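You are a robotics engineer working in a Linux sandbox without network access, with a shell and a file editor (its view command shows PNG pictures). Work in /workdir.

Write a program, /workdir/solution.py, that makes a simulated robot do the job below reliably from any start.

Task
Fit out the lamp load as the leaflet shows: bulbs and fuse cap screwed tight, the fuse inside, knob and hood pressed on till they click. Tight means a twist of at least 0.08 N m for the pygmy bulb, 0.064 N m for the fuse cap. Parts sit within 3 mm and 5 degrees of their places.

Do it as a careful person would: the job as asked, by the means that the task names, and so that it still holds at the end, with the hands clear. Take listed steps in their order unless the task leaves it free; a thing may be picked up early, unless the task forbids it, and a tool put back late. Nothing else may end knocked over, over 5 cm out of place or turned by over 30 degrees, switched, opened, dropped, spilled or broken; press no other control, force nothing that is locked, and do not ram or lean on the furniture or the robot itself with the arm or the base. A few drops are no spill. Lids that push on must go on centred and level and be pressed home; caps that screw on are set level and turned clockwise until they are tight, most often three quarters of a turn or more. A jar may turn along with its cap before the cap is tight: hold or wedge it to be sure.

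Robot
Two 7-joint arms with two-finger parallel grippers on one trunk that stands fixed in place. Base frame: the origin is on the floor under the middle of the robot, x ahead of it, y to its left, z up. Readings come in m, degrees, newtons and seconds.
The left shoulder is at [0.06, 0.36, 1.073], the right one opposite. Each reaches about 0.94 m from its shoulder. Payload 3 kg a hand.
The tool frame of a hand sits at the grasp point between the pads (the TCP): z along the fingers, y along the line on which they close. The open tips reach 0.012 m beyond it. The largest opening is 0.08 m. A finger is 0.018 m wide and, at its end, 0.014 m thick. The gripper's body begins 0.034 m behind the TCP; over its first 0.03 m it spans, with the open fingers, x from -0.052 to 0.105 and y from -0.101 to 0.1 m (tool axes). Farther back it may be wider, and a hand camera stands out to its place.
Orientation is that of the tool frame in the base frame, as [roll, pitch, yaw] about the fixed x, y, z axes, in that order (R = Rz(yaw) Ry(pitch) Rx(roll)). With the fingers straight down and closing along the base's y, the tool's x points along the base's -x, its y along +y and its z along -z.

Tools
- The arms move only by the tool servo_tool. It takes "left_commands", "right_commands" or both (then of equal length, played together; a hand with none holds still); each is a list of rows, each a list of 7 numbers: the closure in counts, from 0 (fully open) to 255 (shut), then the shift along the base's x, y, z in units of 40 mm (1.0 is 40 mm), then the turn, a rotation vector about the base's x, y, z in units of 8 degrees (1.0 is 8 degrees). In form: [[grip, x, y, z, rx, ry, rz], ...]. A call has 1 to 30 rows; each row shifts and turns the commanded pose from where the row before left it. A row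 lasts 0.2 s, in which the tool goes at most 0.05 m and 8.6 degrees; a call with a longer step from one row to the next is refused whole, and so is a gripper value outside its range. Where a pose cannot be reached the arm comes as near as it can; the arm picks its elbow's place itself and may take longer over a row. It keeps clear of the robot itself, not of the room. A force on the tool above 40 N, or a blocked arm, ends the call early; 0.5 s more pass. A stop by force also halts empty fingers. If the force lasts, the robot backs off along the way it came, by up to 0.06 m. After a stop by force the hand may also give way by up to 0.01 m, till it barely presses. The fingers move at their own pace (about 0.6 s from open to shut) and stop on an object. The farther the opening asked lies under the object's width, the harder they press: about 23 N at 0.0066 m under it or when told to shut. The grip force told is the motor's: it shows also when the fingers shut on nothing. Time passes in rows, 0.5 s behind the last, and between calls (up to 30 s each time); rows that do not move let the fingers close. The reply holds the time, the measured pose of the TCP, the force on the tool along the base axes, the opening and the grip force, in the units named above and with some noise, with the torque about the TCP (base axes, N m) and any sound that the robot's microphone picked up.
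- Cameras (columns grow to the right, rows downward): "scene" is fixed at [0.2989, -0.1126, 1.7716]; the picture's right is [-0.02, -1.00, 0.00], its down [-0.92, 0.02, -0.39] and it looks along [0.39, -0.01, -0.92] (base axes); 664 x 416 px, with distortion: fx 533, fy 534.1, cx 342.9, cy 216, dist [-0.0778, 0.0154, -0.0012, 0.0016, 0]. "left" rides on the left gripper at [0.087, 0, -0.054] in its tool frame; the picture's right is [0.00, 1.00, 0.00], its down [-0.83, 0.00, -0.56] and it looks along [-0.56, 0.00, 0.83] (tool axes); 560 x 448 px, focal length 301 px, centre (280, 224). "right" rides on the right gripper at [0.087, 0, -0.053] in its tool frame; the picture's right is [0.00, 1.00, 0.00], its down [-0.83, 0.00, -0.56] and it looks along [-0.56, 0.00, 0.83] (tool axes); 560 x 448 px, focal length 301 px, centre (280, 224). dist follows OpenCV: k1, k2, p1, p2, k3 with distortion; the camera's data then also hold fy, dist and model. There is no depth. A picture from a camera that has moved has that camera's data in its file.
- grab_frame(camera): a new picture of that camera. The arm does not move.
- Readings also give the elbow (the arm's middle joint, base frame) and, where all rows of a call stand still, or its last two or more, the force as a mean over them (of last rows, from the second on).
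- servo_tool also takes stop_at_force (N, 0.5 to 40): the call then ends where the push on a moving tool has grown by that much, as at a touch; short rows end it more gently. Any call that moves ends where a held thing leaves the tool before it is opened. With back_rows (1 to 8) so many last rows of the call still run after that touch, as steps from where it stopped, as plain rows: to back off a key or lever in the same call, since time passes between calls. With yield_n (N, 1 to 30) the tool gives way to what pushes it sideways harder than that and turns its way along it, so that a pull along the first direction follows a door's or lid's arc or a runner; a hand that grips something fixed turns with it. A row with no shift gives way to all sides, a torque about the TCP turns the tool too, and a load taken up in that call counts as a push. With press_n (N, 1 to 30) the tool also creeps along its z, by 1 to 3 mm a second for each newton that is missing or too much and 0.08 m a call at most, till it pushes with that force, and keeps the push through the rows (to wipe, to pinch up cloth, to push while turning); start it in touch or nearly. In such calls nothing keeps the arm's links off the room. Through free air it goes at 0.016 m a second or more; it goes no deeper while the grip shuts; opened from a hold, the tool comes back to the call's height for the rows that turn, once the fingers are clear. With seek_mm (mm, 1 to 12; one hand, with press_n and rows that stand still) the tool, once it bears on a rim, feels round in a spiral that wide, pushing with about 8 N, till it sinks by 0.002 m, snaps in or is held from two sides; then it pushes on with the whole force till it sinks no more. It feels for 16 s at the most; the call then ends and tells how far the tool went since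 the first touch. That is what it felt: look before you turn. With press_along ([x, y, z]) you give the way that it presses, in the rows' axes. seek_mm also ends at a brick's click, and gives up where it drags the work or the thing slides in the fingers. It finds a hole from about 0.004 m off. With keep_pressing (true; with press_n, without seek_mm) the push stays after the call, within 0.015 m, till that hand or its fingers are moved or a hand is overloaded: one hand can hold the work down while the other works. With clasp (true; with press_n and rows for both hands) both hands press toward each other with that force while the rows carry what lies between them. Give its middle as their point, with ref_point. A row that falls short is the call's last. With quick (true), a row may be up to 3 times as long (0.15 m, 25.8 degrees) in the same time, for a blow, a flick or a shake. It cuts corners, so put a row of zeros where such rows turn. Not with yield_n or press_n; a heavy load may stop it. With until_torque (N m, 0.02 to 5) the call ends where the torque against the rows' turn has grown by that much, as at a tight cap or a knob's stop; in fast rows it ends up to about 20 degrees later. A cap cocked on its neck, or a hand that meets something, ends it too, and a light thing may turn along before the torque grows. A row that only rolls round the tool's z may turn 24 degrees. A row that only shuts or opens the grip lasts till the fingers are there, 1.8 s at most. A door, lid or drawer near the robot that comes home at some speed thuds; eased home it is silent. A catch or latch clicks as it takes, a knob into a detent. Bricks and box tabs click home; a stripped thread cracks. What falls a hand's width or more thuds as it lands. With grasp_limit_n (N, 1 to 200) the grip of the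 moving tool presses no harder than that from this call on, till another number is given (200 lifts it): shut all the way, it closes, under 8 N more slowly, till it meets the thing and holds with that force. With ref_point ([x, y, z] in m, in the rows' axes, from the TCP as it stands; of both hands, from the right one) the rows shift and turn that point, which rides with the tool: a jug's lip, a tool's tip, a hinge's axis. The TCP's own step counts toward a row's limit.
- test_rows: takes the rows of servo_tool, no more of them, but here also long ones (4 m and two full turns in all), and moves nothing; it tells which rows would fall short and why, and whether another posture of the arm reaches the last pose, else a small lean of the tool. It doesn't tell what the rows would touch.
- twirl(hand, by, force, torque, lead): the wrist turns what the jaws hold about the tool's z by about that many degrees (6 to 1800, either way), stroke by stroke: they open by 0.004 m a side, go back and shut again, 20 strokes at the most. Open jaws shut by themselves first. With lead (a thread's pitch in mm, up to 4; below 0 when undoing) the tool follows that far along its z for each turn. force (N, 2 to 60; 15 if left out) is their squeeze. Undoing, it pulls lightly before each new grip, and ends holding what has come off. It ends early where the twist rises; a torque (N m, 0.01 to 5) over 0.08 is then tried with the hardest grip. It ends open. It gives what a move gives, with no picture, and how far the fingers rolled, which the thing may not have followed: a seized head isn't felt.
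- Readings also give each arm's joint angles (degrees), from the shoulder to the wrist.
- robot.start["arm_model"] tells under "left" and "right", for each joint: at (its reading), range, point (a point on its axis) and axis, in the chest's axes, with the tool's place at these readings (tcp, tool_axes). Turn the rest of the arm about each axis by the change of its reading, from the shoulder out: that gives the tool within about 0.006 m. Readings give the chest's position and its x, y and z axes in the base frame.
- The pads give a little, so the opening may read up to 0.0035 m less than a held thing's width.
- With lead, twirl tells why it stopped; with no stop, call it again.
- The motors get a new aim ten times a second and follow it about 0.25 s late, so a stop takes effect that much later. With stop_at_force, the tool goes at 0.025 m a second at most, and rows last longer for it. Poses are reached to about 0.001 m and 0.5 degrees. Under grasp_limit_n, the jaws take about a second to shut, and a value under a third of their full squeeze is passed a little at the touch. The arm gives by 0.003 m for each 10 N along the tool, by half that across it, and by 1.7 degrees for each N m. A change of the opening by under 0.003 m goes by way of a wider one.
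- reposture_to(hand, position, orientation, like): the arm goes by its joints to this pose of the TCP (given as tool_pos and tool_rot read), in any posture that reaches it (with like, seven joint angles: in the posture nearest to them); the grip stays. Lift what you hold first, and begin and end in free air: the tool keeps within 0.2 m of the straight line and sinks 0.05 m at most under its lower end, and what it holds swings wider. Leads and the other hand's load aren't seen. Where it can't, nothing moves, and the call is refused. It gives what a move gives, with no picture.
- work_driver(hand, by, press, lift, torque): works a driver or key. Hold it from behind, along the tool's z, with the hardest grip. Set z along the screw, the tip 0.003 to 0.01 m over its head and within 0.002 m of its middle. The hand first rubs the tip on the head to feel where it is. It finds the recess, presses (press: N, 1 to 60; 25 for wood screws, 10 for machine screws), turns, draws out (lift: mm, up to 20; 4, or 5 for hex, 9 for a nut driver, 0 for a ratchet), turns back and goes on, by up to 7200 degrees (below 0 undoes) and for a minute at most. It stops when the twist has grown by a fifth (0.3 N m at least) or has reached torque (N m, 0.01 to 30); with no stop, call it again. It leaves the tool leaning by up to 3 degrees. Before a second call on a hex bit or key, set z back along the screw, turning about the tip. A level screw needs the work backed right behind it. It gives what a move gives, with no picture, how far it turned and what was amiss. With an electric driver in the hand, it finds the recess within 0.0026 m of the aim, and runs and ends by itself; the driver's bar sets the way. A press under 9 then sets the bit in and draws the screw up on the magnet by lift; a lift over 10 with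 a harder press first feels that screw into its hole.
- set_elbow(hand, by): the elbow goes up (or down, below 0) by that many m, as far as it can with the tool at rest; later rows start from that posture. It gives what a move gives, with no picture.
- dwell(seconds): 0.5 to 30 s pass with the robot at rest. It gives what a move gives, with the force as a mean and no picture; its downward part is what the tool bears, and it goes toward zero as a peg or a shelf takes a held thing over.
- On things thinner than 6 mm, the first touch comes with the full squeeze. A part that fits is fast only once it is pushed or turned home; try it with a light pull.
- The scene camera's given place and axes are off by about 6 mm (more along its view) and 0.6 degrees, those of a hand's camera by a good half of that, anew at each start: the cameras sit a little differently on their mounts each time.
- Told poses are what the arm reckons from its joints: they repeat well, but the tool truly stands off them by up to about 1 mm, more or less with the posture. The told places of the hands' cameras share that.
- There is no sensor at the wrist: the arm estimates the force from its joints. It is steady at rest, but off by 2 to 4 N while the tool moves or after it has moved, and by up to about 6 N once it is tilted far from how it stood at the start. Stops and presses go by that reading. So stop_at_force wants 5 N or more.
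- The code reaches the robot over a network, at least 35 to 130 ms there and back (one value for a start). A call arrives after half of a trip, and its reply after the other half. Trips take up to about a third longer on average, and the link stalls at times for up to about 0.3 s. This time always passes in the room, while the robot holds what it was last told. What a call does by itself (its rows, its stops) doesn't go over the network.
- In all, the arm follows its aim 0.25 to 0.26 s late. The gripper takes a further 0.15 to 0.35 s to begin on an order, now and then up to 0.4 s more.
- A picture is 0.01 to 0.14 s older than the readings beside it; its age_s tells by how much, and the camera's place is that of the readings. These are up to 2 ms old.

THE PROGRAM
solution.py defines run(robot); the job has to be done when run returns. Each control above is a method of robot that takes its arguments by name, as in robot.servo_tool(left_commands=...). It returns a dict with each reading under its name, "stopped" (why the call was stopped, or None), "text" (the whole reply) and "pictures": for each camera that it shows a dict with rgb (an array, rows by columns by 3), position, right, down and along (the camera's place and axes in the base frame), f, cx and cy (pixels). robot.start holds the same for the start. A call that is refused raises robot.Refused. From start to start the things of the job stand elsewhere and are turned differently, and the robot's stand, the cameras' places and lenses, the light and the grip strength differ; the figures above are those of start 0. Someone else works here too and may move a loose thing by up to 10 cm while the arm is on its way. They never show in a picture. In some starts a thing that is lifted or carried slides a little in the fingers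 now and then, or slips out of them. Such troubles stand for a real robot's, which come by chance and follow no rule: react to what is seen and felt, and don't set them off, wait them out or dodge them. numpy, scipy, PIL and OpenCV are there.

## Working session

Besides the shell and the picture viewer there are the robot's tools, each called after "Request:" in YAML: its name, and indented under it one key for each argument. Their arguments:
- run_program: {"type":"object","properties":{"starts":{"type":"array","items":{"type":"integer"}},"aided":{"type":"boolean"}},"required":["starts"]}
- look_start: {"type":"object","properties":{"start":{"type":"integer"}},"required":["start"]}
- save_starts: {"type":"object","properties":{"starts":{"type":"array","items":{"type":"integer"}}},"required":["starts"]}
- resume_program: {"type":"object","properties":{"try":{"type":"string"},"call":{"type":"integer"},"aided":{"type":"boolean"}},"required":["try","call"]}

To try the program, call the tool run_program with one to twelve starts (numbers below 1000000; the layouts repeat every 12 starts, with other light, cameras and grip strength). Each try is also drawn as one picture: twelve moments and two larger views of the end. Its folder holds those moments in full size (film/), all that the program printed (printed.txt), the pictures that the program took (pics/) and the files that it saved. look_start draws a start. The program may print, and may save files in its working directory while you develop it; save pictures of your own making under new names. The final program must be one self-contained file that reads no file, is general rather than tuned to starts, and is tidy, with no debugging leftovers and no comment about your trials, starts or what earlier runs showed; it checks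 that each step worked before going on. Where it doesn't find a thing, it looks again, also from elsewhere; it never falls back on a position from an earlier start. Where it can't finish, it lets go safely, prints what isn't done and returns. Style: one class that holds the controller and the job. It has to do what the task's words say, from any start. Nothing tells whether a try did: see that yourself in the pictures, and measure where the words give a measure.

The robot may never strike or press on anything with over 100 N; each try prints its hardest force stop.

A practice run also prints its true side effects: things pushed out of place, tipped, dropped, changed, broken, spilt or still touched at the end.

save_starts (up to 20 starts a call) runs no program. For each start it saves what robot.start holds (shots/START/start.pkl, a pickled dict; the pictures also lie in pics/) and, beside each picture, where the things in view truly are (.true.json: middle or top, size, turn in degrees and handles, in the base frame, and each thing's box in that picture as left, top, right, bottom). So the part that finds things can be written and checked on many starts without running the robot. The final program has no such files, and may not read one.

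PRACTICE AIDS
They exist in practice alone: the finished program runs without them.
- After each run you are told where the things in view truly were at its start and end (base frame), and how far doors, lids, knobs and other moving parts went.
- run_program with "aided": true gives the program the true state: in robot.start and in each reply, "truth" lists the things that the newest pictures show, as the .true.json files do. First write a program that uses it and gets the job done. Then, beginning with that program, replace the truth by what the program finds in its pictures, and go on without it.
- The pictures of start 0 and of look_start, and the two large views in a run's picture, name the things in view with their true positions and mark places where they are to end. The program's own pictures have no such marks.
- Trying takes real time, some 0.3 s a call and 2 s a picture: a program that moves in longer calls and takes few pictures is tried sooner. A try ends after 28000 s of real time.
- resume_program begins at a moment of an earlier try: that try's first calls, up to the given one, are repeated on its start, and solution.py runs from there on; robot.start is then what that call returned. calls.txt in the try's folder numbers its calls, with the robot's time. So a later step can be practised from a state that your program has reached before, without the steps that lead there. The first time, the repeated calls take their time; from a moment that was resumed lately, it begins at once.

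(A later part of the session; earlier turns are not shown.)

```bash
cd /workdir; ls; ls dev runs; cat dev/base.py; cat dev/fit0.py; cat dev/mont.py; cat dev/last.sh; cat solution.py
```

```text
dev
pics
runs
shots
solution.py
start0
dev:
base.py
fit0.py
grid.py
last.sh
mont.py

runs:
002_start1
003_start0
004_start0
005_start0
006_start0
007_start0
008_start0
009_start0
010_start0
010_start1
010_start10
010_start11
010_start2
010_start3
010_start4
010_start5
010_start6
010_start7
010_start8
010_start9
import numpy as np, cv2, time, pickle
from scipy.spatial.transform import Rotation as Rot

def R_of(rpy):
    return Rot.from_euler('xyz', rpy, degrees=True).as_matrix()

def down(yaw=0.0, pitch=0.0):
    """fingers down; yaw 0: closing along base y, camera toward robot. pitch>0 leans fingers forward"""
    R0 = np.diag([-1.0, 1.0, -1.0])
    return Rot.from_euler('z', yaw, degrees=True).as_matrix() @ Rot.from_euler('y', -pitch, degrees=True).as_matrix() @ R0

class B:
    def __init__(s, robot):
        s.r = robot; s.last = robot.start
        s.grip = {'left': 0, 'right': 0}
        s.n = 0; s.wall = 0
        s.cmd = {h: s.pose(h) for h in ('left', 'right')}
    def pose(s, h):
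        return np.array(s.last[h + '_tool_pos']), R_of(s.last[h + '_tool_rot'])
    def call(s, name, **kw):
        t = time.time()
        o = getattr(s.r, name)(**kw)
        if 'left_tool_pos' in o: s.last = o
        s.wall = time.time() - t
        return o
    def rows(s, h, p, R=None, step=0.04, rstep=8.0, grip=None):
        p0, R0 = s.cmd[h]
        if R is None: R = R0
        s.cmd[h] = (np.array(p, float), R)
        d = np.array(p) - p0
        rv = np.degrees(Rot.from_matrix(R @ R0.T).as_rotvec())
        n = max(1, int(np.ceil(max(np.linalg.norm(d) / step, np.linalg.norm(rv) / rstep))))
        g = s.grip[h] if grip is None else grip
        s.grip[h] = g
        return [[g] + list(d / n / 0.04) + list(rv / n / 8)] * n
    def move(s, h, p, R=None, step=0.04, rstep=8.0, grip=None, **kw):
        rows = s.rows(h, p, R, step, rstep, grip)
        while rows:
            o = s.call('servo_tool', **{h + '_commands': rows[:30]}, **kw)
            rows = rows[30:]
            if o['stopped'] or 'stopped in' in o['text']:
                s.cmd[h] = s.pose(h)
                break
        return o
    def show(s, h, tag=''):
        o = s.last
        print(tag, 't', o['t'], h, o[h + '_tool_pos'], o[h + '_tool_rot'], 'F', o[h + '_contact_force'], 'M', o[h + '_moment'], 'w', o[h + '_grip_width'], o[h + '_grasp_force'], 'q', o[h + '_joint angles'], 'stop', o['stopped'], 'pics', list(o.get('pictures', {})), 'wall %.1f' % s.wall)
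    def snap(s, cam, name):
        o = s.call('grab_frame', camera=cam)
        p = o['pictures'][cam]
        cv2.imwrite(name + '.png', p['rgb'][:, :, ::-1])
        pickle.dump((p, {k: v for k, v in o.items() if k != 'pictures'}), open(name + '.pkl', 'wb'))
        return p
    def cam_at(s, h, target, dist, R):
        """TCP position so that the camera looks at target from dist"""
        c = np.array([0.087, 0, -0.054]); a = np.array([-0.56, 0, 0.83])
        return np.array(target) - R @ (c + a * dist)
    def settle(s, h, p, R=None, n=2, **kw):
        s.move(h, p, R, **kw)
        s.call('dwell', seconds=0.5)
    def setgrip(s, h, w, **kw):
        s.grip[h] = int(round(255 * (1 - w / 0.08)))
        return s.call('servo_tool', **{h + '_commands': [[s.grip[h], 0, 0, 0, 0, 0, 0]]}, **kw)
    def s(s, tag='', h='left'):
        o = s.last
        extra = [l for l in o['text'].split('\n') if not l.startswith(('left', 'right', 'chest', 't:'))]
        R = R_of(o[h + '_tool_rot'])
        print('%-8s t%6.1f' % (tag, o['t']), np.round(np.array(o[h + '_tool_pos']) * 1e3, 1), o[h + '_tool_rot'], 'F', o[h + '_contact_force'], 'M', o[h + '_moment'], 'w', o[h + '_grip_width'], o[h + '_grasp_force'], 'j4', o[h + '_joint angles'][3], [e[:100] for e in extra if not e.startswith('stops so')], o['stopped'] and o['stopped'][:20])
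    def rel(s, d=(0,0,0), rz=0, n=1, h='left', **kw):
        rows = [[s.grip[h]] + list(np.array(d) / n / 0.04) + [0, 0, rz / n / 8]] * n
        o = s.call('servo_tool', **{h + '_commands': rows}, **kw)
        s.cmd[h] = (s.cmd[h][0] + d, Rot.from_euler('z', rz, degrees=True).as_matrix() @ s.cmd[h][1])
        if o['stopped'] or 'stopped in' in o['text']: s.cmd[h] = s.pose(h)
        return o
    def tr(s, name, near=None):
        o = s.r.grab_frame(camera='left')
        return [(t['centre'], t.get('yaw'), t.get('tilt'), t.get('foot_top_z')) for t in o['truth'] if t['name'] == name and (near is None or np.hypot(t['centre'][0]-near[0], t['centre'][1]-near[1]) < 0.02)]
import pickle, glob, numpy as np, cv2
from scipy.spatial.transform import Rotation as Rot
from scipy.optimize import least_squares
from scipy.ndimage import map_coordinates

def load(f):
    p = pickle.load(open(f, 'rb'))[0]
    A = np.array([p['right'], p['down'], p['along']]).T
    u, _, vt = np.linalg.svd(A); A = u @ vt
    return dict(img=p['rgb'], R=A, t=np.array(p['position']), f=p['f'], c=np.array([p['cx'], p['cy']]), name=f)
def cam(v, m):
    return v['R'] @ Rot.from_rotvec(m[3:6]).as_matrix(), v['t'] + v['R'] @ m[:3]
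def proj(v, m, P):
    R, t = cam(v, m)
    q = (P - t) @ R
    f = v['f'] * (1 + (m[6] if len(m) > 6 else 0))
    r2 = (q[..., 0]**2 + q[..., 1]**2) / q[..., 2]**2
    k = 1 + (m[7] if len(m) > 7 else 0) * r2
    return v['c'] - 0.5 + f * k[..., None] * q[..., :2] / q[..., 2:]
def ring(x, y, z, r, n=48):
    a = np.arange(n) * 2 * np.pi / n
    return np.c_[x + r * np.cos(a), y + r * np.sin(a), np.full(n, z)]
def rect(x0, x1, y0, y1, z):
    return np.array([[x0, y0, z], [x1, y0, z], [x1, y1, z], [x0, y1, z]])
def outline(uv, step=3.0):
    h = cv2.convexHull(uv.astype(np.float32), returnPoints=False).ravel()
    a, b = h, np.roll(h, -1)
    d = uv[b] - uv[a]; L = np.linalg.norm(d, axis=1) + 1e-9
    cum = np.r_[0, np.cumsum(L)]
    s = np.arange(step / 2, cum[-1], step)
    k = np.searchsorted(cum, s) - 1
    w = (s - cum[k]) / L[k]
    n = np.c_[d[k, 1], -d[k, 0]] / L[k, None]
    return a[k], b[k], w, n
def edges(img, p, n, rng):
    s = np.arange(-rng - 1, rng + 1.01, 0.25)
    t = np.c_[-n[:, 1], n[:, 0]]
    prof = 0
    for o in (-1, 0, 1):
        q = (p[:, None] + s[None, :, None] * n[:, None] + o * t[:, None]).astype(np.float32)
        prof = prof + cv2.remap(img, q[..., 0], q[..., 1], cv2.INTER_CUBIC) / 3
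    g = np.linalg.norm(prof[:, 6:] - prof[:, :-6], axis=2); ss = s[3:-3]
    k = np.argmax(g * np.exp(-0.5 * (ss / rng)**2), 1)
    i = np.arange(len(k))
    for _ in range(3):
        k = np.clip(k, 1, len(ss) - 2)
        k = k + (g[i, k + 1] > g[i, k]) - 1 * (g[i, k - 1] > g[i, k])
    ok = (k > 0) & (k < len(ss) - 1); k = np.clip(k, 1, len(ss) - 2)
    den = g[i, k - 1] - 2 * g[i, k] + g[i, k + 1]
    off = ss[k] + 0.25 * np.clip(0.5 * (g[i, k - 1] - g[i, k + 1]) / np.minimum(den, -1e-6), -1, 1)
    return off, g[i, k] * ok

P0 = dict(top=0.035, hx=0.0525, hy=0.095, px0=-0.001, px1=0.048, py=0.0715, ph=0.006, sx=0.0225, sp=0.044, sr=0.0125, sz=0.065, si=0.009,
          fx=-0.029, fy=0.058, fr=0.0075, fz=0.055, ffr=0.0105, ffz=0.002, fi=0.0035, kx=-0.029, ky=-0.058, kr=0.003, kz=0.054, kbr=0.0055, kbz=0.003, cx=0.795, cy=0.06, cz=0.74, yaw=0.0, py0=0.0, sy=0.0)
def pieces(q):
    out = {}
    for i in (-1, 0, 1):
        out['rim%d' % i] = ring(q['sx'], q['sy'] + i * q['sp'], q['sz'], q['sr'])
        out['sock%d' % i] = np.vstack([out['rim%d' % i], ring(q['sx'], q['sy'] + i * q['sp'], q['top'] + q['ph'], q['sr'])])
    out['holder'] = np.vstack([ring(q['fx'], q['fy'], q['fz'], q['fr']), ring(q['fx'], q['fy'], q['top'] + q['ffz'], q['fr'])])
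    out['flange'] = np.vstack([ring(q['fx'], q['fy'], q['top'], q['ffr']), ring(q['fx'], q['fy'], q['top'] + q['ffz'], q['ffr'])])
    out['shaft'] = np.vstack([ring(q['kx'], q['ky'], q['kz'], q['kr'] * .8),ring(q['kx'], q['ky'], q['kz']-0.001, q['kr']), ring(q['kx'], q['ky'], q['top'] + q['kbz'], q['kr'])])
    out['bush'] = np.vstack([ring(q['kx'], q['ky'], q['top'], q['kbr']), ring(q['kx'], q['ky'], q['top'] + q['kbz'], q['kbr'])])
    out['plinth'] = np.vstack([rect(q['px0'], q['px1'], q['py0'] - q['py'], q['py0'] + q['py'], q['top'] + z) for z in (0, 0.002)] + [rect(q['px0']+.002, q['px1']-.002, q['py0'] - q['py']+.002, q['py0'] + q['py']-.002, q['top'] + q['ph'])])
    out['case'] = np.vstack([rect(-q['hx'], q['hx'], -q['hy'], q['hy'], z) for z in (0, q['top'])])
    R = Rot.from_euler('z', q['yaw']).as_matrix()
    return {k: v @ R.T + [q['cx'], q['cy'], q['cz']] for k, v in out.items()}
OCC = {'holder': ['flange'], 'flange': ['holder'], 'shaft': ['bush'], 'bush': ['shaft'], 'plinth': ['sock-1', 'sock0', 'sock1', 'holder', 'shaft'], 'case': ['sock-1', 'sock0', 'sock1', 'plinth', 'holder']}
for i in (-1, 0, 1):
    OCC['sock%d' % i] = ['sock%d' % j for j in (-1, 0, 1) if j != i]; OCC['rim%d' % i] = OCC['sock%d' % i]
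def inside(uv, p, m=1.5):
    h = cv2.convexHull(uv.astype(np.float32))
    return np.array([cv2.pointPolygonTest(h, (float(a), float(b)), True) > -m for a, b in p])
def run(views, q, m, free, mfree, rngs, perview=False):
    dv = np.zeros((len(views), 6))
    for rng in rngs:
        obs = []
        pc = pieces(q)
        for vi, v in enumerate(views):
            img = cv2.GaussianBlur(v['img'].astype(np.float32), (0, 0), 0.6)
            mm = m.copy(); mm[:6] += dv[vi]
            uvs = {k: proj(v, mm, P) for k, P in pc.items()}
            for k, uv in uvs.items():
                if np.abs(uv).max() > 3000: continue
                a, b, w, n = outline(uv, 5 if k in ('case',) else 3)
                Pw = pc[k][a] * (1 - w[:, None]) + pc[k][b] * w[:, None]
                p = proj(v, mm, Pw)
                ok = (p[:, 0] > 8) & (p[:, 0] < 552) & (p[:, 1] > 8) & (p[:, 1] < 440) & ~((p[:, 1] > 315) & (np.abs(p[:, 0] - 280) > 100))
                for o in OCC[k]: ok &= ~inside(uvs[o], p)
                if ok.sum() == 0: continue
                off, g = edges(img, p[ok], n[ok], rng)
                good = g > 8
                idx = np.where(ok)[0][good]
                obs.append((vi, k, a[idx], b[idx], w[idx, None], n[idx], p[idx] + n[idx] * off[good, None]))
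        def res(x, split=False):
            qq = dict(q); qq.update(zip(free, x[:len(free)]))
            mm = m.copy(); mm[mfree] = x[len(free):len(free) + len(mfree)]
            pc = pieces(qq); r = []
            d = x[len(free) + len(mfree):].reshape(-1, 6) if perview else dv
            cams = {}
            for vi, k, a, b, w, n, tgt in obs:
                m2 = mm.copy(); m2[:6] += d[vi]
                r.append(((proj(views[vi], m2, pc[k][a] * (1 - w) + pc[k][b] * w) - tgt) * n).sum(1))
            if split: return r
            if perview: r.append((d / [3e-4, 3e-4, 3e-4, 1e-3, 1e-3, 1e-3]).ravel())
            return np.concatenate(r)
        x0 = np.r_[[q[k] for k in free], m[mfree], dv.ravel() if perview else []]
        s = least_squares(res, x0, loss='cauchy', f_scale=max(0.3, rng / 6), x_scale=1e-3, max_nfev=6)
        q.update(zip(free, s.x[:len(free)])); m[mfree] = s.x[len(free):len(free) + len(mfree)]
        if perview: dv = s.x[len(free) + len(mfree):].reshape(-1, 6)
        r = res(s.x, True)
        print(rng, 'med', np.median(np.abs(np.concatenate(r))).round(3), 'mount', (m[:3] * 1e3).round(2), np.degrees(m[3:6]).round(2), m[6:].round(4), flush=True)
    print({k: round(v * 1e3, 2) for k, v in q.items()})
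    for vi in range(len(views)):
        print(vi, np.median(np.abs(np.concatenate([x for x, o in zip(r, obs) if o[0] == vi]))).round(2), end='; ')
    print()
    return q, m, dv
def draw(v, m, pcs, sc=3):
    im = cv2.resize(v['img'][:, :, ::-1], None, fx=sc, fy=sc, interpolation=cv2.INTER_CUBIC)
    for P in pcs:
        uv = (proj(v, m, P) + 0.5) * sc - 0.5
        if np.abs(uv).max() > 2e4: continue
        h = cv2.convexHull((uv * 16).astype(np.int32))
        cv2.polylines(im, [h], True, (0, 255, 0), 1, cv2.LINE_AA, 4)
    return im
if __name__ == '__main__':
    views = [load('runs/004_start0/v%02d.pkl' % i) for i in list(range(13)) + [16, 17]]
    q = dict(P0); m = np.zeros(8)
    q, m, dv = run(views, q, m, ['cx', 'cy', 'cz', 'yaw'], list(range(6)), [8, 6, 4])
    free = [k for k in q if k not in ('fi', 'si', 'sz')]
    q, m, dv = run(views, q, m, free, list(range(6)), [5, 4, 3, 2, 2])
    pickle.dump((q, m), open('/tmp/fit0.pkl', 'wb'))
    cv2.imwrite('/tmp/a.png', draw(views[3], m, pieces(q).values())[::-1, ::-1])
import sys, cv2, numpy as np
# usage: mont.py out cols scale [r] files...
out, cols, sc = sys.argv[1], int(sys.argv[2]), float(sys.argv[3])
fs = sys.argv[4:]
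rot = False; crop=None
while fs and (fs[0] == 'r' or fs[0].startswith('c=')):
    if fs[0]=='r': rot = True
    else: crop=[int(v) for v in fs[0][2:].split(',')]
    fs = fs[1:]
ims = []
for f in fs:
    im = cv2.imread(f)
    if im is None: print('missing', f); continue
    if crop: im = im[crop[1]:crop[3], crop[0]:crop[2]]
    if rot: im = im[::-1, ::-1]
    im = cv2.resize(im, None, fx=sc, fy=sc, interpolation=cv2.INTER_CUBIC if sc>1 else cv2.INTER_AREA)
    cv2.putText(im, '/'.join(f.split('/')[-2:])[-36:], (4, 12), 0, 0.4, (0, 255, 255), 1)
    ims.append(im)
H = max(i.shape[0] for i in ims); W = max(i.shape[1] for i in ims)
ims = [np.pad(i, ((0, H - i.shape[0]), (0, W - i.shape[1]), (0, 0))) for i in ims]
while len(ims) % cols: ims.append(ims[0] * 0)
cv2.imwrite(out, np.vstack([np.hstack(ims[i:i + cols]) for i in range(0, len(ims), cols)]))
#!/bin/bash
cat $(ls -d /workdir/runs/* | tail -1)/printed.txt | sed "s/'stops so far: [^']*'//; s/np.float64//g" | cut -c1-${1:-220}
import numpy as np, cv2, time, pickle
from scipy.spatial.transform import Rotation as Rot

def R_of(rpy):
    return Rot.from_euler('xyz', rpy, degrees=True).as_matrix()

def down(yaw=0.0, pitch=0.0):
    """fingers down; yaw 0: closing along base y, camera toward robot. pitch>0 leans fingers forward"""
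    R0 = np.diag([-1.0, 1.0, -1.0])
    return Rot.from_euler('z', yaw, degrees=True).as_matrix() @ Rot.from_euler('y', -pitch, degrees=True).as_matrix() @ R0

class B:
    def __init__(s, robot):
        s.r = robot; s.last = robot.start
        s.grip = {'left': 0, 'right': 0}
        s.n = 0; s.wall = 0
        s.cmd = {h: s.pose(h) for h in ('left', 'right')}
    def pose(s, h):
        return np.array(s.last[h + '_tool_pos']), R_of(s.last[h + '_tool_rot'])
    def call(s, name, **kw):
        t = time.time()
        o = getattr(s.r, name)(**kw)
        if 'left_tool_pos' in o: s.last = o
        s.wall = time.time() - t
        return o
    def rows(s, h, p, R=None, step=0.04, rstep=8.0, grip=None):
        p0, R0 = s.cmd[h]
        if R is None: R = R0
        s.cmd[h] = (np.array(p, float), R)
        d = np.array(p) - p0
        rv = np.degrees(Rot.from_matrix(R @ R0.T).as_rotvec())
        n = max(1, int(np.ceil(max(np.linalg.norm(d) / step, np.linalg.norm(rv) / rstep))))
        g = s.grip[h] if grip is None else grip
        s.grip[h] = g
        return [[g] + list(d / n / 0.04) + list(rv / n / 8)] * n
    def move(s, h, p, R=None, step=0.04, rstep=8.0, grip=None, **kw):
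        rows = s.rows(h, p, R, step, rstep, grip)
        while rows:
            o = s.call('servo_tool', **{h + '_commands': rows[:30]}, **kw)
            rows = rows[30:]
            if o['stopped'] or 'stopped in' in o['text']:
                s.cmd[h] = s.pose(h)
                break
        return o
    def show(s, h, tag=''):
        o = s.last
        print(tag, 't', o['t'], h, o[h + '_tool_pos'], o[h + '_tool_rot'], 'F', o[h + '_contact_force'], 'M', o[h + '_moment'], 'w', o[h + '_grip_width'], o[h + '_grasp_force'], 'q', o[h + '_joint angles'], 'stop', o['stopped'], 'pics', list(o.get('pictures', {})), 'wall %.1f' % s.wall)
    def snap(s, cam, name):
        o = s.call('grab_frame', camera=cam)
        p = o['pictures'][cam]
        cv2.imwrite(name + '.png', p['rgb'][:, :, ::-1])
        pickle.dump((p, {k: v for k, v in o.items() if k != 'pictures'}), open(name + '.pkl', 'wb'))
        return p
    def cam_at(s, h, target, dist, R):
        """TCP position so that the camera looks at target from dist"""
        c = np.array([0.087, 0, -0.054]); a = np.array([-0.56, 0, 0.83])
        return np.array(target) - R @ (c + a * dist)
    def settle(s, h, p, R=None, n=2, **kw):
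        s.move(h, p, R, **kw)
        s.call('dwell', seconds=0.5)
    def setgrip(s, h, w, **kw):
        s.grip[h] = int(round(255 * (1 - w / 0.08)))
        return s.call('servo_tool', **{h + '_commands': [[s.grip[h], 0, 0, 0, 0, 0, 0]]}, **kw)
    def s(s, tag='', h='left'):
        o = s.last
        extra = [l for l in o['text'].split('\n') if not l.startswith(('left', 'right', 'chest', 't:'))]
        R = R_of(o[h + '_tool_rot'])
        print('%-8s t%6.1f' % (tag, o['t']), np.round(np.array(o[h + '_tool_pos']) * 1e3, 1), o[h + '_tool_rot'], 'F', o[h + '_contact_force'], 'M', o[h + '_moment'], 'w', o[h + '_grip_width'], o[h + '_grasp_force'], 'j4', o[h + '_joint angles'][3], [e[:100] for e in extra if not e.startswith('stops so')], o['stopped'] and o['stopped'][:20])
    def rel(s, d=(0,0,0), rz=0, n=1, h='left', **kw):
        rows = [[s.grip[h]] + list(np.array(d) / n / 0.04) + [0, 0, rz / n / 8]] * n
        o = s.call('servo_tool', **{h + '_commands': rows}, **kw)
        s.cmd[h] = (s.cmd[h][0] + d, Rot.from_euler('z', rz, degrees=True).as_matrix() @ s.cmd[h][1])
        if o['stopped'] or 'stopped in' in o['text']: s.cmd[h] = s.pose(h)
        return o
    def tr(s, name, near=None):
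        o = s.r.grab_frame(camera='left')
        return [(t['centre'], t.get('yaw'), t.get('tilt'), t.get('foot_top_z')) for t in o['truth'] if t['name'] == name and (near is None or np.hypot(t['centre'][0]-near[0], t['centre'][1]-near[1]) < 0.02)]

def run(robot):
    import json
    b = B(robot); h = 'left'
    C = np.array([0.795, 0.06, 0.775])
    views = [([0.75,0.05,0.76], 0.42, 0, -5), (C + [-0.03, -0.09, 0], 0.32, -50, 0), (C, 0.21, -90, 10), (C, 0.2, -20, 22), (C + [-0.02, 0.06, 0], 0.28, 35, 0)]
    seen = {}
    b.move('right', [0.45, -0.4, 1.08], down())
    for i, (t, d, yaw, lean) in enumerate(views):
        R = down(yaw, lean)
        p = b.cam_at('left', t, d, R)
        rows = b.rows(h, p, R, step=0.045, rstep=8.5) + [[0] * 7] * 3
        b.call('servo_tool', left_commands=rows); b.s(str(i))
        o = robot.grab_frame(camera='left')
        for th in o['truth']: seen[th['name'] + str(th['centre'])] = th
    json.dump(list(seen.values()), open('truth.json', 'w'))
```

```bash
cd /workdir; python3 dev/mont.py /tmp/a.png 3 1 r runs/010_start0/pics/0{03,06,08,11,13}_left.png runs/010_start10/pics/003_left.png; cat runs/010_start0/truth.json | head -c 4000; echo; cat runs/010_start0/pics/003_left.json; ls runs/010_start0 runs/010_start0/pics
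```

```text
[{"name": "slim fuse", "centre": [0.837, 0.224, 0.76], "size": [0.006, 0.006, 0.032], "yaw": -88.0, "tilt": 0, "foot_top_z": [0.744, 0.776]}, {"name": "pygmy bulb", "centre": [0.696, 0.217, 0.771], "size": [0.026, 0.025, 0.054], "yaw": -88.0, "tilt": 0, "foot_top_z": [0.744, 0.798]}, {"name": "pygmy bulb", "centre": [0.743, 0.219, 0.771], "size": [0.026, 0.025, 0.054], "yaw": -88.0, "tilt": 0, "foot_top_z": [0.744, 0.798]}, {"name": "pygmy bulb", "centre": [0.79, 0.221, 0.771], "size": [0.026, 0.025, 0.054], "yaw": -88.0, "tilt": 0, "foot_top_z": [0.744, 0.798]}, {"name": "fuse cap", "centre": [0.681, 0.076, 0.753], "size": [0.024, 0.024, 0.027], "yaw": -95.0, "tilt": 0, "foot_top_z": [0.74, 0.767]}, {"name": "cream knob", "centre": [0.687, -0.016, 0.749], "size": [0.025, 0.025, 0.018], "yaw": -91.0, "tilt": 0, "foot_top_z": [0.74, 0.758]}, {"name": "amber hood", "centre": [0.751, -0.106, 0.78], "size": [0.148, 0.053, 0.08], "yaw": 11.0, "tilt": 0, "foot_top_z": [0.74, 0.82]}, {"name": "lamp load case", "centre": [0.795, 0.06, 0.772], "size": [0.19, 0.105, 0.065], "yaw": -90.0, "tilt": 0, "foot_top_z": [0.74, 0.805]}, {"name": "bulb rack", "centre": [0.766, 0.22, 0.748], "size": [0.04, 0.19, 0.016], "yaw": -88.0, "tilt": 0, "foot_top_z": [0.74, 0.756]}, {"name": "top drawer unit drawer", "centre": [0.833, 0.06, 0.623], "handles": [[0.582, 0.06, 0.641]], "moves": "slides", "axis": [-1.0, 0.0, 0.0], "now": 0.0, "shut_open": [0.0, 0.485]}, {"name": "film capacitor", "centre": [1.083, 0.03, 0.923], "size": [0.018, 0.022, 0.007], "yaw": -98.0, "tilt": 0, "foot_top_z": [0.92, 0.927]}, {"name": "film capacitor", "centre": [1.083, 0.092, 0.923], "size": [0.018, 0.022, 0.007], "yaw": -126.0, "tilt": 0, "foot_top_z": [0.92, 0.927]}, {"name": "film capacitor", "centre":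 [1.084, -0.037, 0.923], "size": [0.018, 0.022, 0.007], "yaw": -135.0, "tilt": 0, "foot_top_z": [0.92, 0.927]}, {"name": "film capacitor", "centre": [1.095, 0.061, 0.923], "size": [0.018, 0.022, 0.007], "yaw": -112.0, "tilt": 0, "foot_top_z": [0.92, 0.927]}, {"name": "film capacitor", "centre": [1.083, 0.159, 0.923], "size": [0.018, 0.022, 0.007], "yaw": -89.0, "tilt": 0, "foot_top_z": [0.92, 0.927]}, {"name": "film capacitor", "centre": [1.083, 0.028, 0.839], "size": [0.018, 0.022, 0.007], "yaw": -71.0, "tilt": 0, "foot_top_z": [0.836, 0.843]}, {"name": "film capacitor", "centre": [1.083, 0.09, 0.839], "size": [0.018, 0.022, 0.007], "yaw": -99.0, "tilt": 0, "foot_top_z": [0.836, 0.843]}, {"name": "film capacitor", "centre": [1.083, 0.157, 0.839], "size": [0.018, 0.022, 0.007], "yaw": -62.0, "tilt": 0, "foot_top_z": [0.836, 0.843]}]
{"position": [0.5458, 0.0501, 1.1265], "right": [-0.0046, 1.0, -0.0002], "down": [0.8717, 0.0042, 0.49], "along": [0.49, 0.0021, -0.8717], "f": 301.1, "cx": 280.0, "cy": 224.0, "age_s": 0.024}runs/010_start0:
calls.txt
film
film.png
pics
printed.txt
solution.py
truth.json

runs/010_start0/pics:
000_left.json
000_left.png
000_right.json
000_right.png
000_scene.json
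000_scene.png
003_left.json
003_left.png
006_left.json
006_left.png
008_left.json
008_left.png
011_left.json
011_left.png
013_left.json
013_left.png
```

View /tmp/a.png

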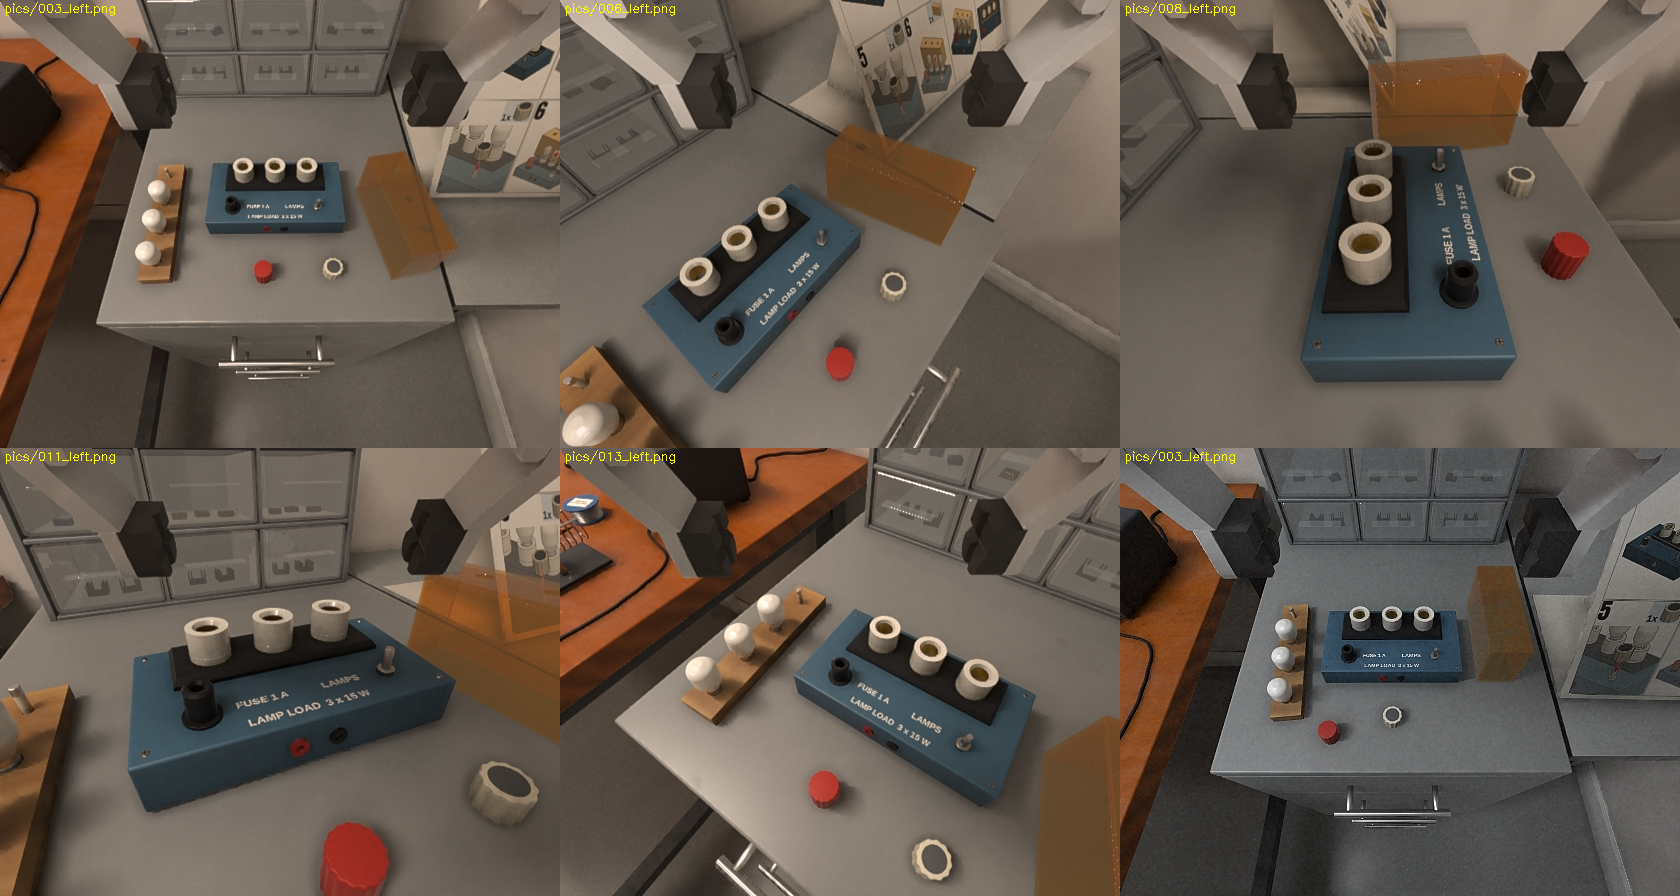

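```bash
cd /workdir; python3 dev/mont.py /tmp/a.png 4 0.9 r $(for i in 0 1 2 3 4 5 6 7 8 9 10 11; do echo runs/010_start$i/pics/003_left.png; done)
```

```text
missing runs/010_start7/pics/003_left.png[ WARN:0@0.086] global loadsave.cpp:275 findDecoder imread_('runs/010_start7/pics/003_left.png'): can't open/read file: check file path/integrity
```

View /tmp/a.png

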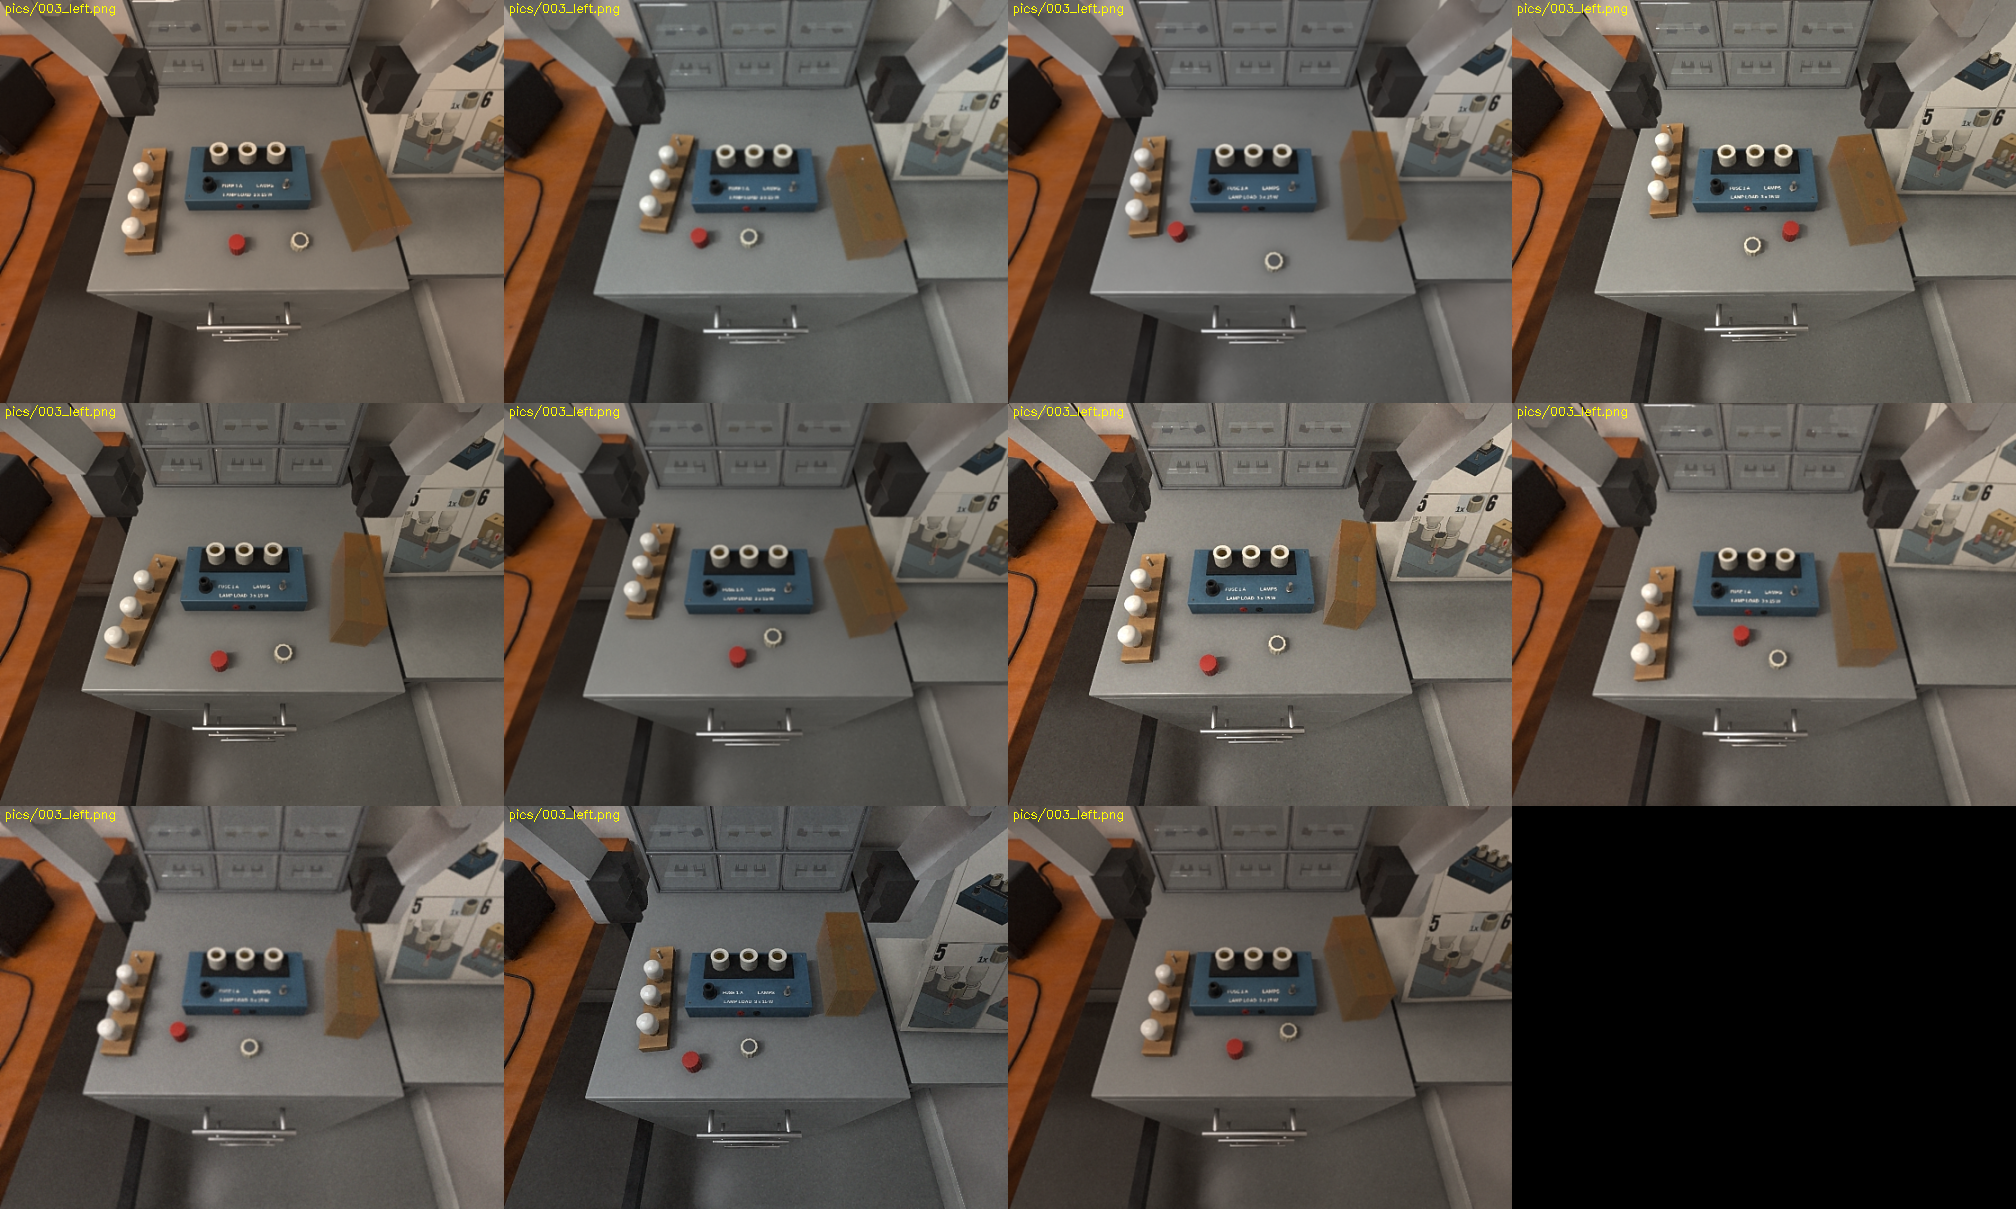

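```bash
cd /workdir; ls runs/010_start7/pics; cat runs/010_start7/calls.txt; cat runs/010_start7/printed.txt | cut -c1-250; ls runs/005_start0 runs/008_start0 runs/009_start0; python3 dev/mont.py /tmp/a.png 4 0.9 r runs/005_start0/a{0,1,2,3,4,5,6}.png runs/008_start0/f{1,2,3,4,5}.png
```

```text
000_left.json
000_left.png
000_right.json
000_right.png
000_scene.json
000_scene.png
004_left.json
004_left.png
006_left.json
006_left.png
008_left.json
008_left.png
011_left.json
011_left.png
013_left.json
013_left.png
1 2.4 s servo_tool
2 5.0 s servo_tool
3 5.1 s grab_frame
4 7.6 s servo_tool
5 7.7 s grab_frame
6 9.9 s servo_tool
7 10.0 s grab_frame
8 13.0 s servo_tool
9 13.1 s grab_frame
10 15.8 s servo_tool
11 15.9 s grab_frame
0        t   5.0 [ 628.1   49.5 1066.2] [179.9, -5.0, 179.8] F [-0.1, -0.1, -0.8] M [-0.01, 0.02, -0.1] w 0.0802 0.1 j4 90.5 [] None
1        t   7.6 [705.6  40.3 986.9] [180.0, 0.2, 129.9] F [-0.5, 0.8, -1.0] M [0.07, 0.06, -0.21] w 0.0802 0.0 j4 79.9 [] None
2        t   9.9 [795.1 110.5 888.3] [179.8, 10.1, 90.1] F [0.8, -0.2, 0.8] M [0.0, 0.09, -0.12] w 0.0802 0.1 j4 66.3 [] None
3        t  13.0 [734.2  82.  869.6] [-179.9, 21.8, 160.0] F [-0.6, -0.1, 0.4] M [0.05, -0.11, 0.02] w 0.0802 0.0 j4 101.6 [] None
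4        t  15.8 [717.9  79.9 952.9] [-180.0, 0.1, -145.0] F [-0.5, 1.6, -1.3] M [-0.21, 0.0, -0.15] w 0.0802 0.0 j4 83.7 [] None
runs/005_start0:
a0.pkl
a0.png
a1.pkl
a1.png
a2.pkl
a2.png
a3.pkl
a3.png
a4.pkl
a4.png
a5.pkl
a5.png
a6.pkl
a6.png
calls.txt
film
film.png
pics
printed.txt
r0.pkl
r0.png
r1.pkl
r1.png
solution.py

runs/008_start0:
c0.pkl
c0.png
c1.pkl
c1.png
c2.pkl
c2.png
c3.pkl
c3.png
c4.pkl
c4.png
c5.pkl
c5.png
c6.pkl
c6.png
calls.txt
f0.pkl
f0.png
f1.pkl
f1.png
f2.pkl
f2.png
f3.pkl
f3.png
f4.pkl
f4.png
f5.pkl
f5.png
f6.pkl
f6.png
film
film.png
pics
printed.txt
solution.py

runs/009_start0:
calls.txt
film
film.png
h0.pkl
h0.png
h1.pkl
h1.png
h2.pkl
h2.png
h3.pkl
h3.png
h4.pkl
h4.png
h5.pkl
h5.png
h6.pkl
h6.png
h7.pkl
h7.png
k0.pkl
k0.png
k1.pkl
k1.png
k2.pkl
k2.png
k3.pkl
k3.png
k4.pkl
k4.png
k5.pkl
k5.png
k6.pkl
k6.png
pics
printed.txt
solution.py
```

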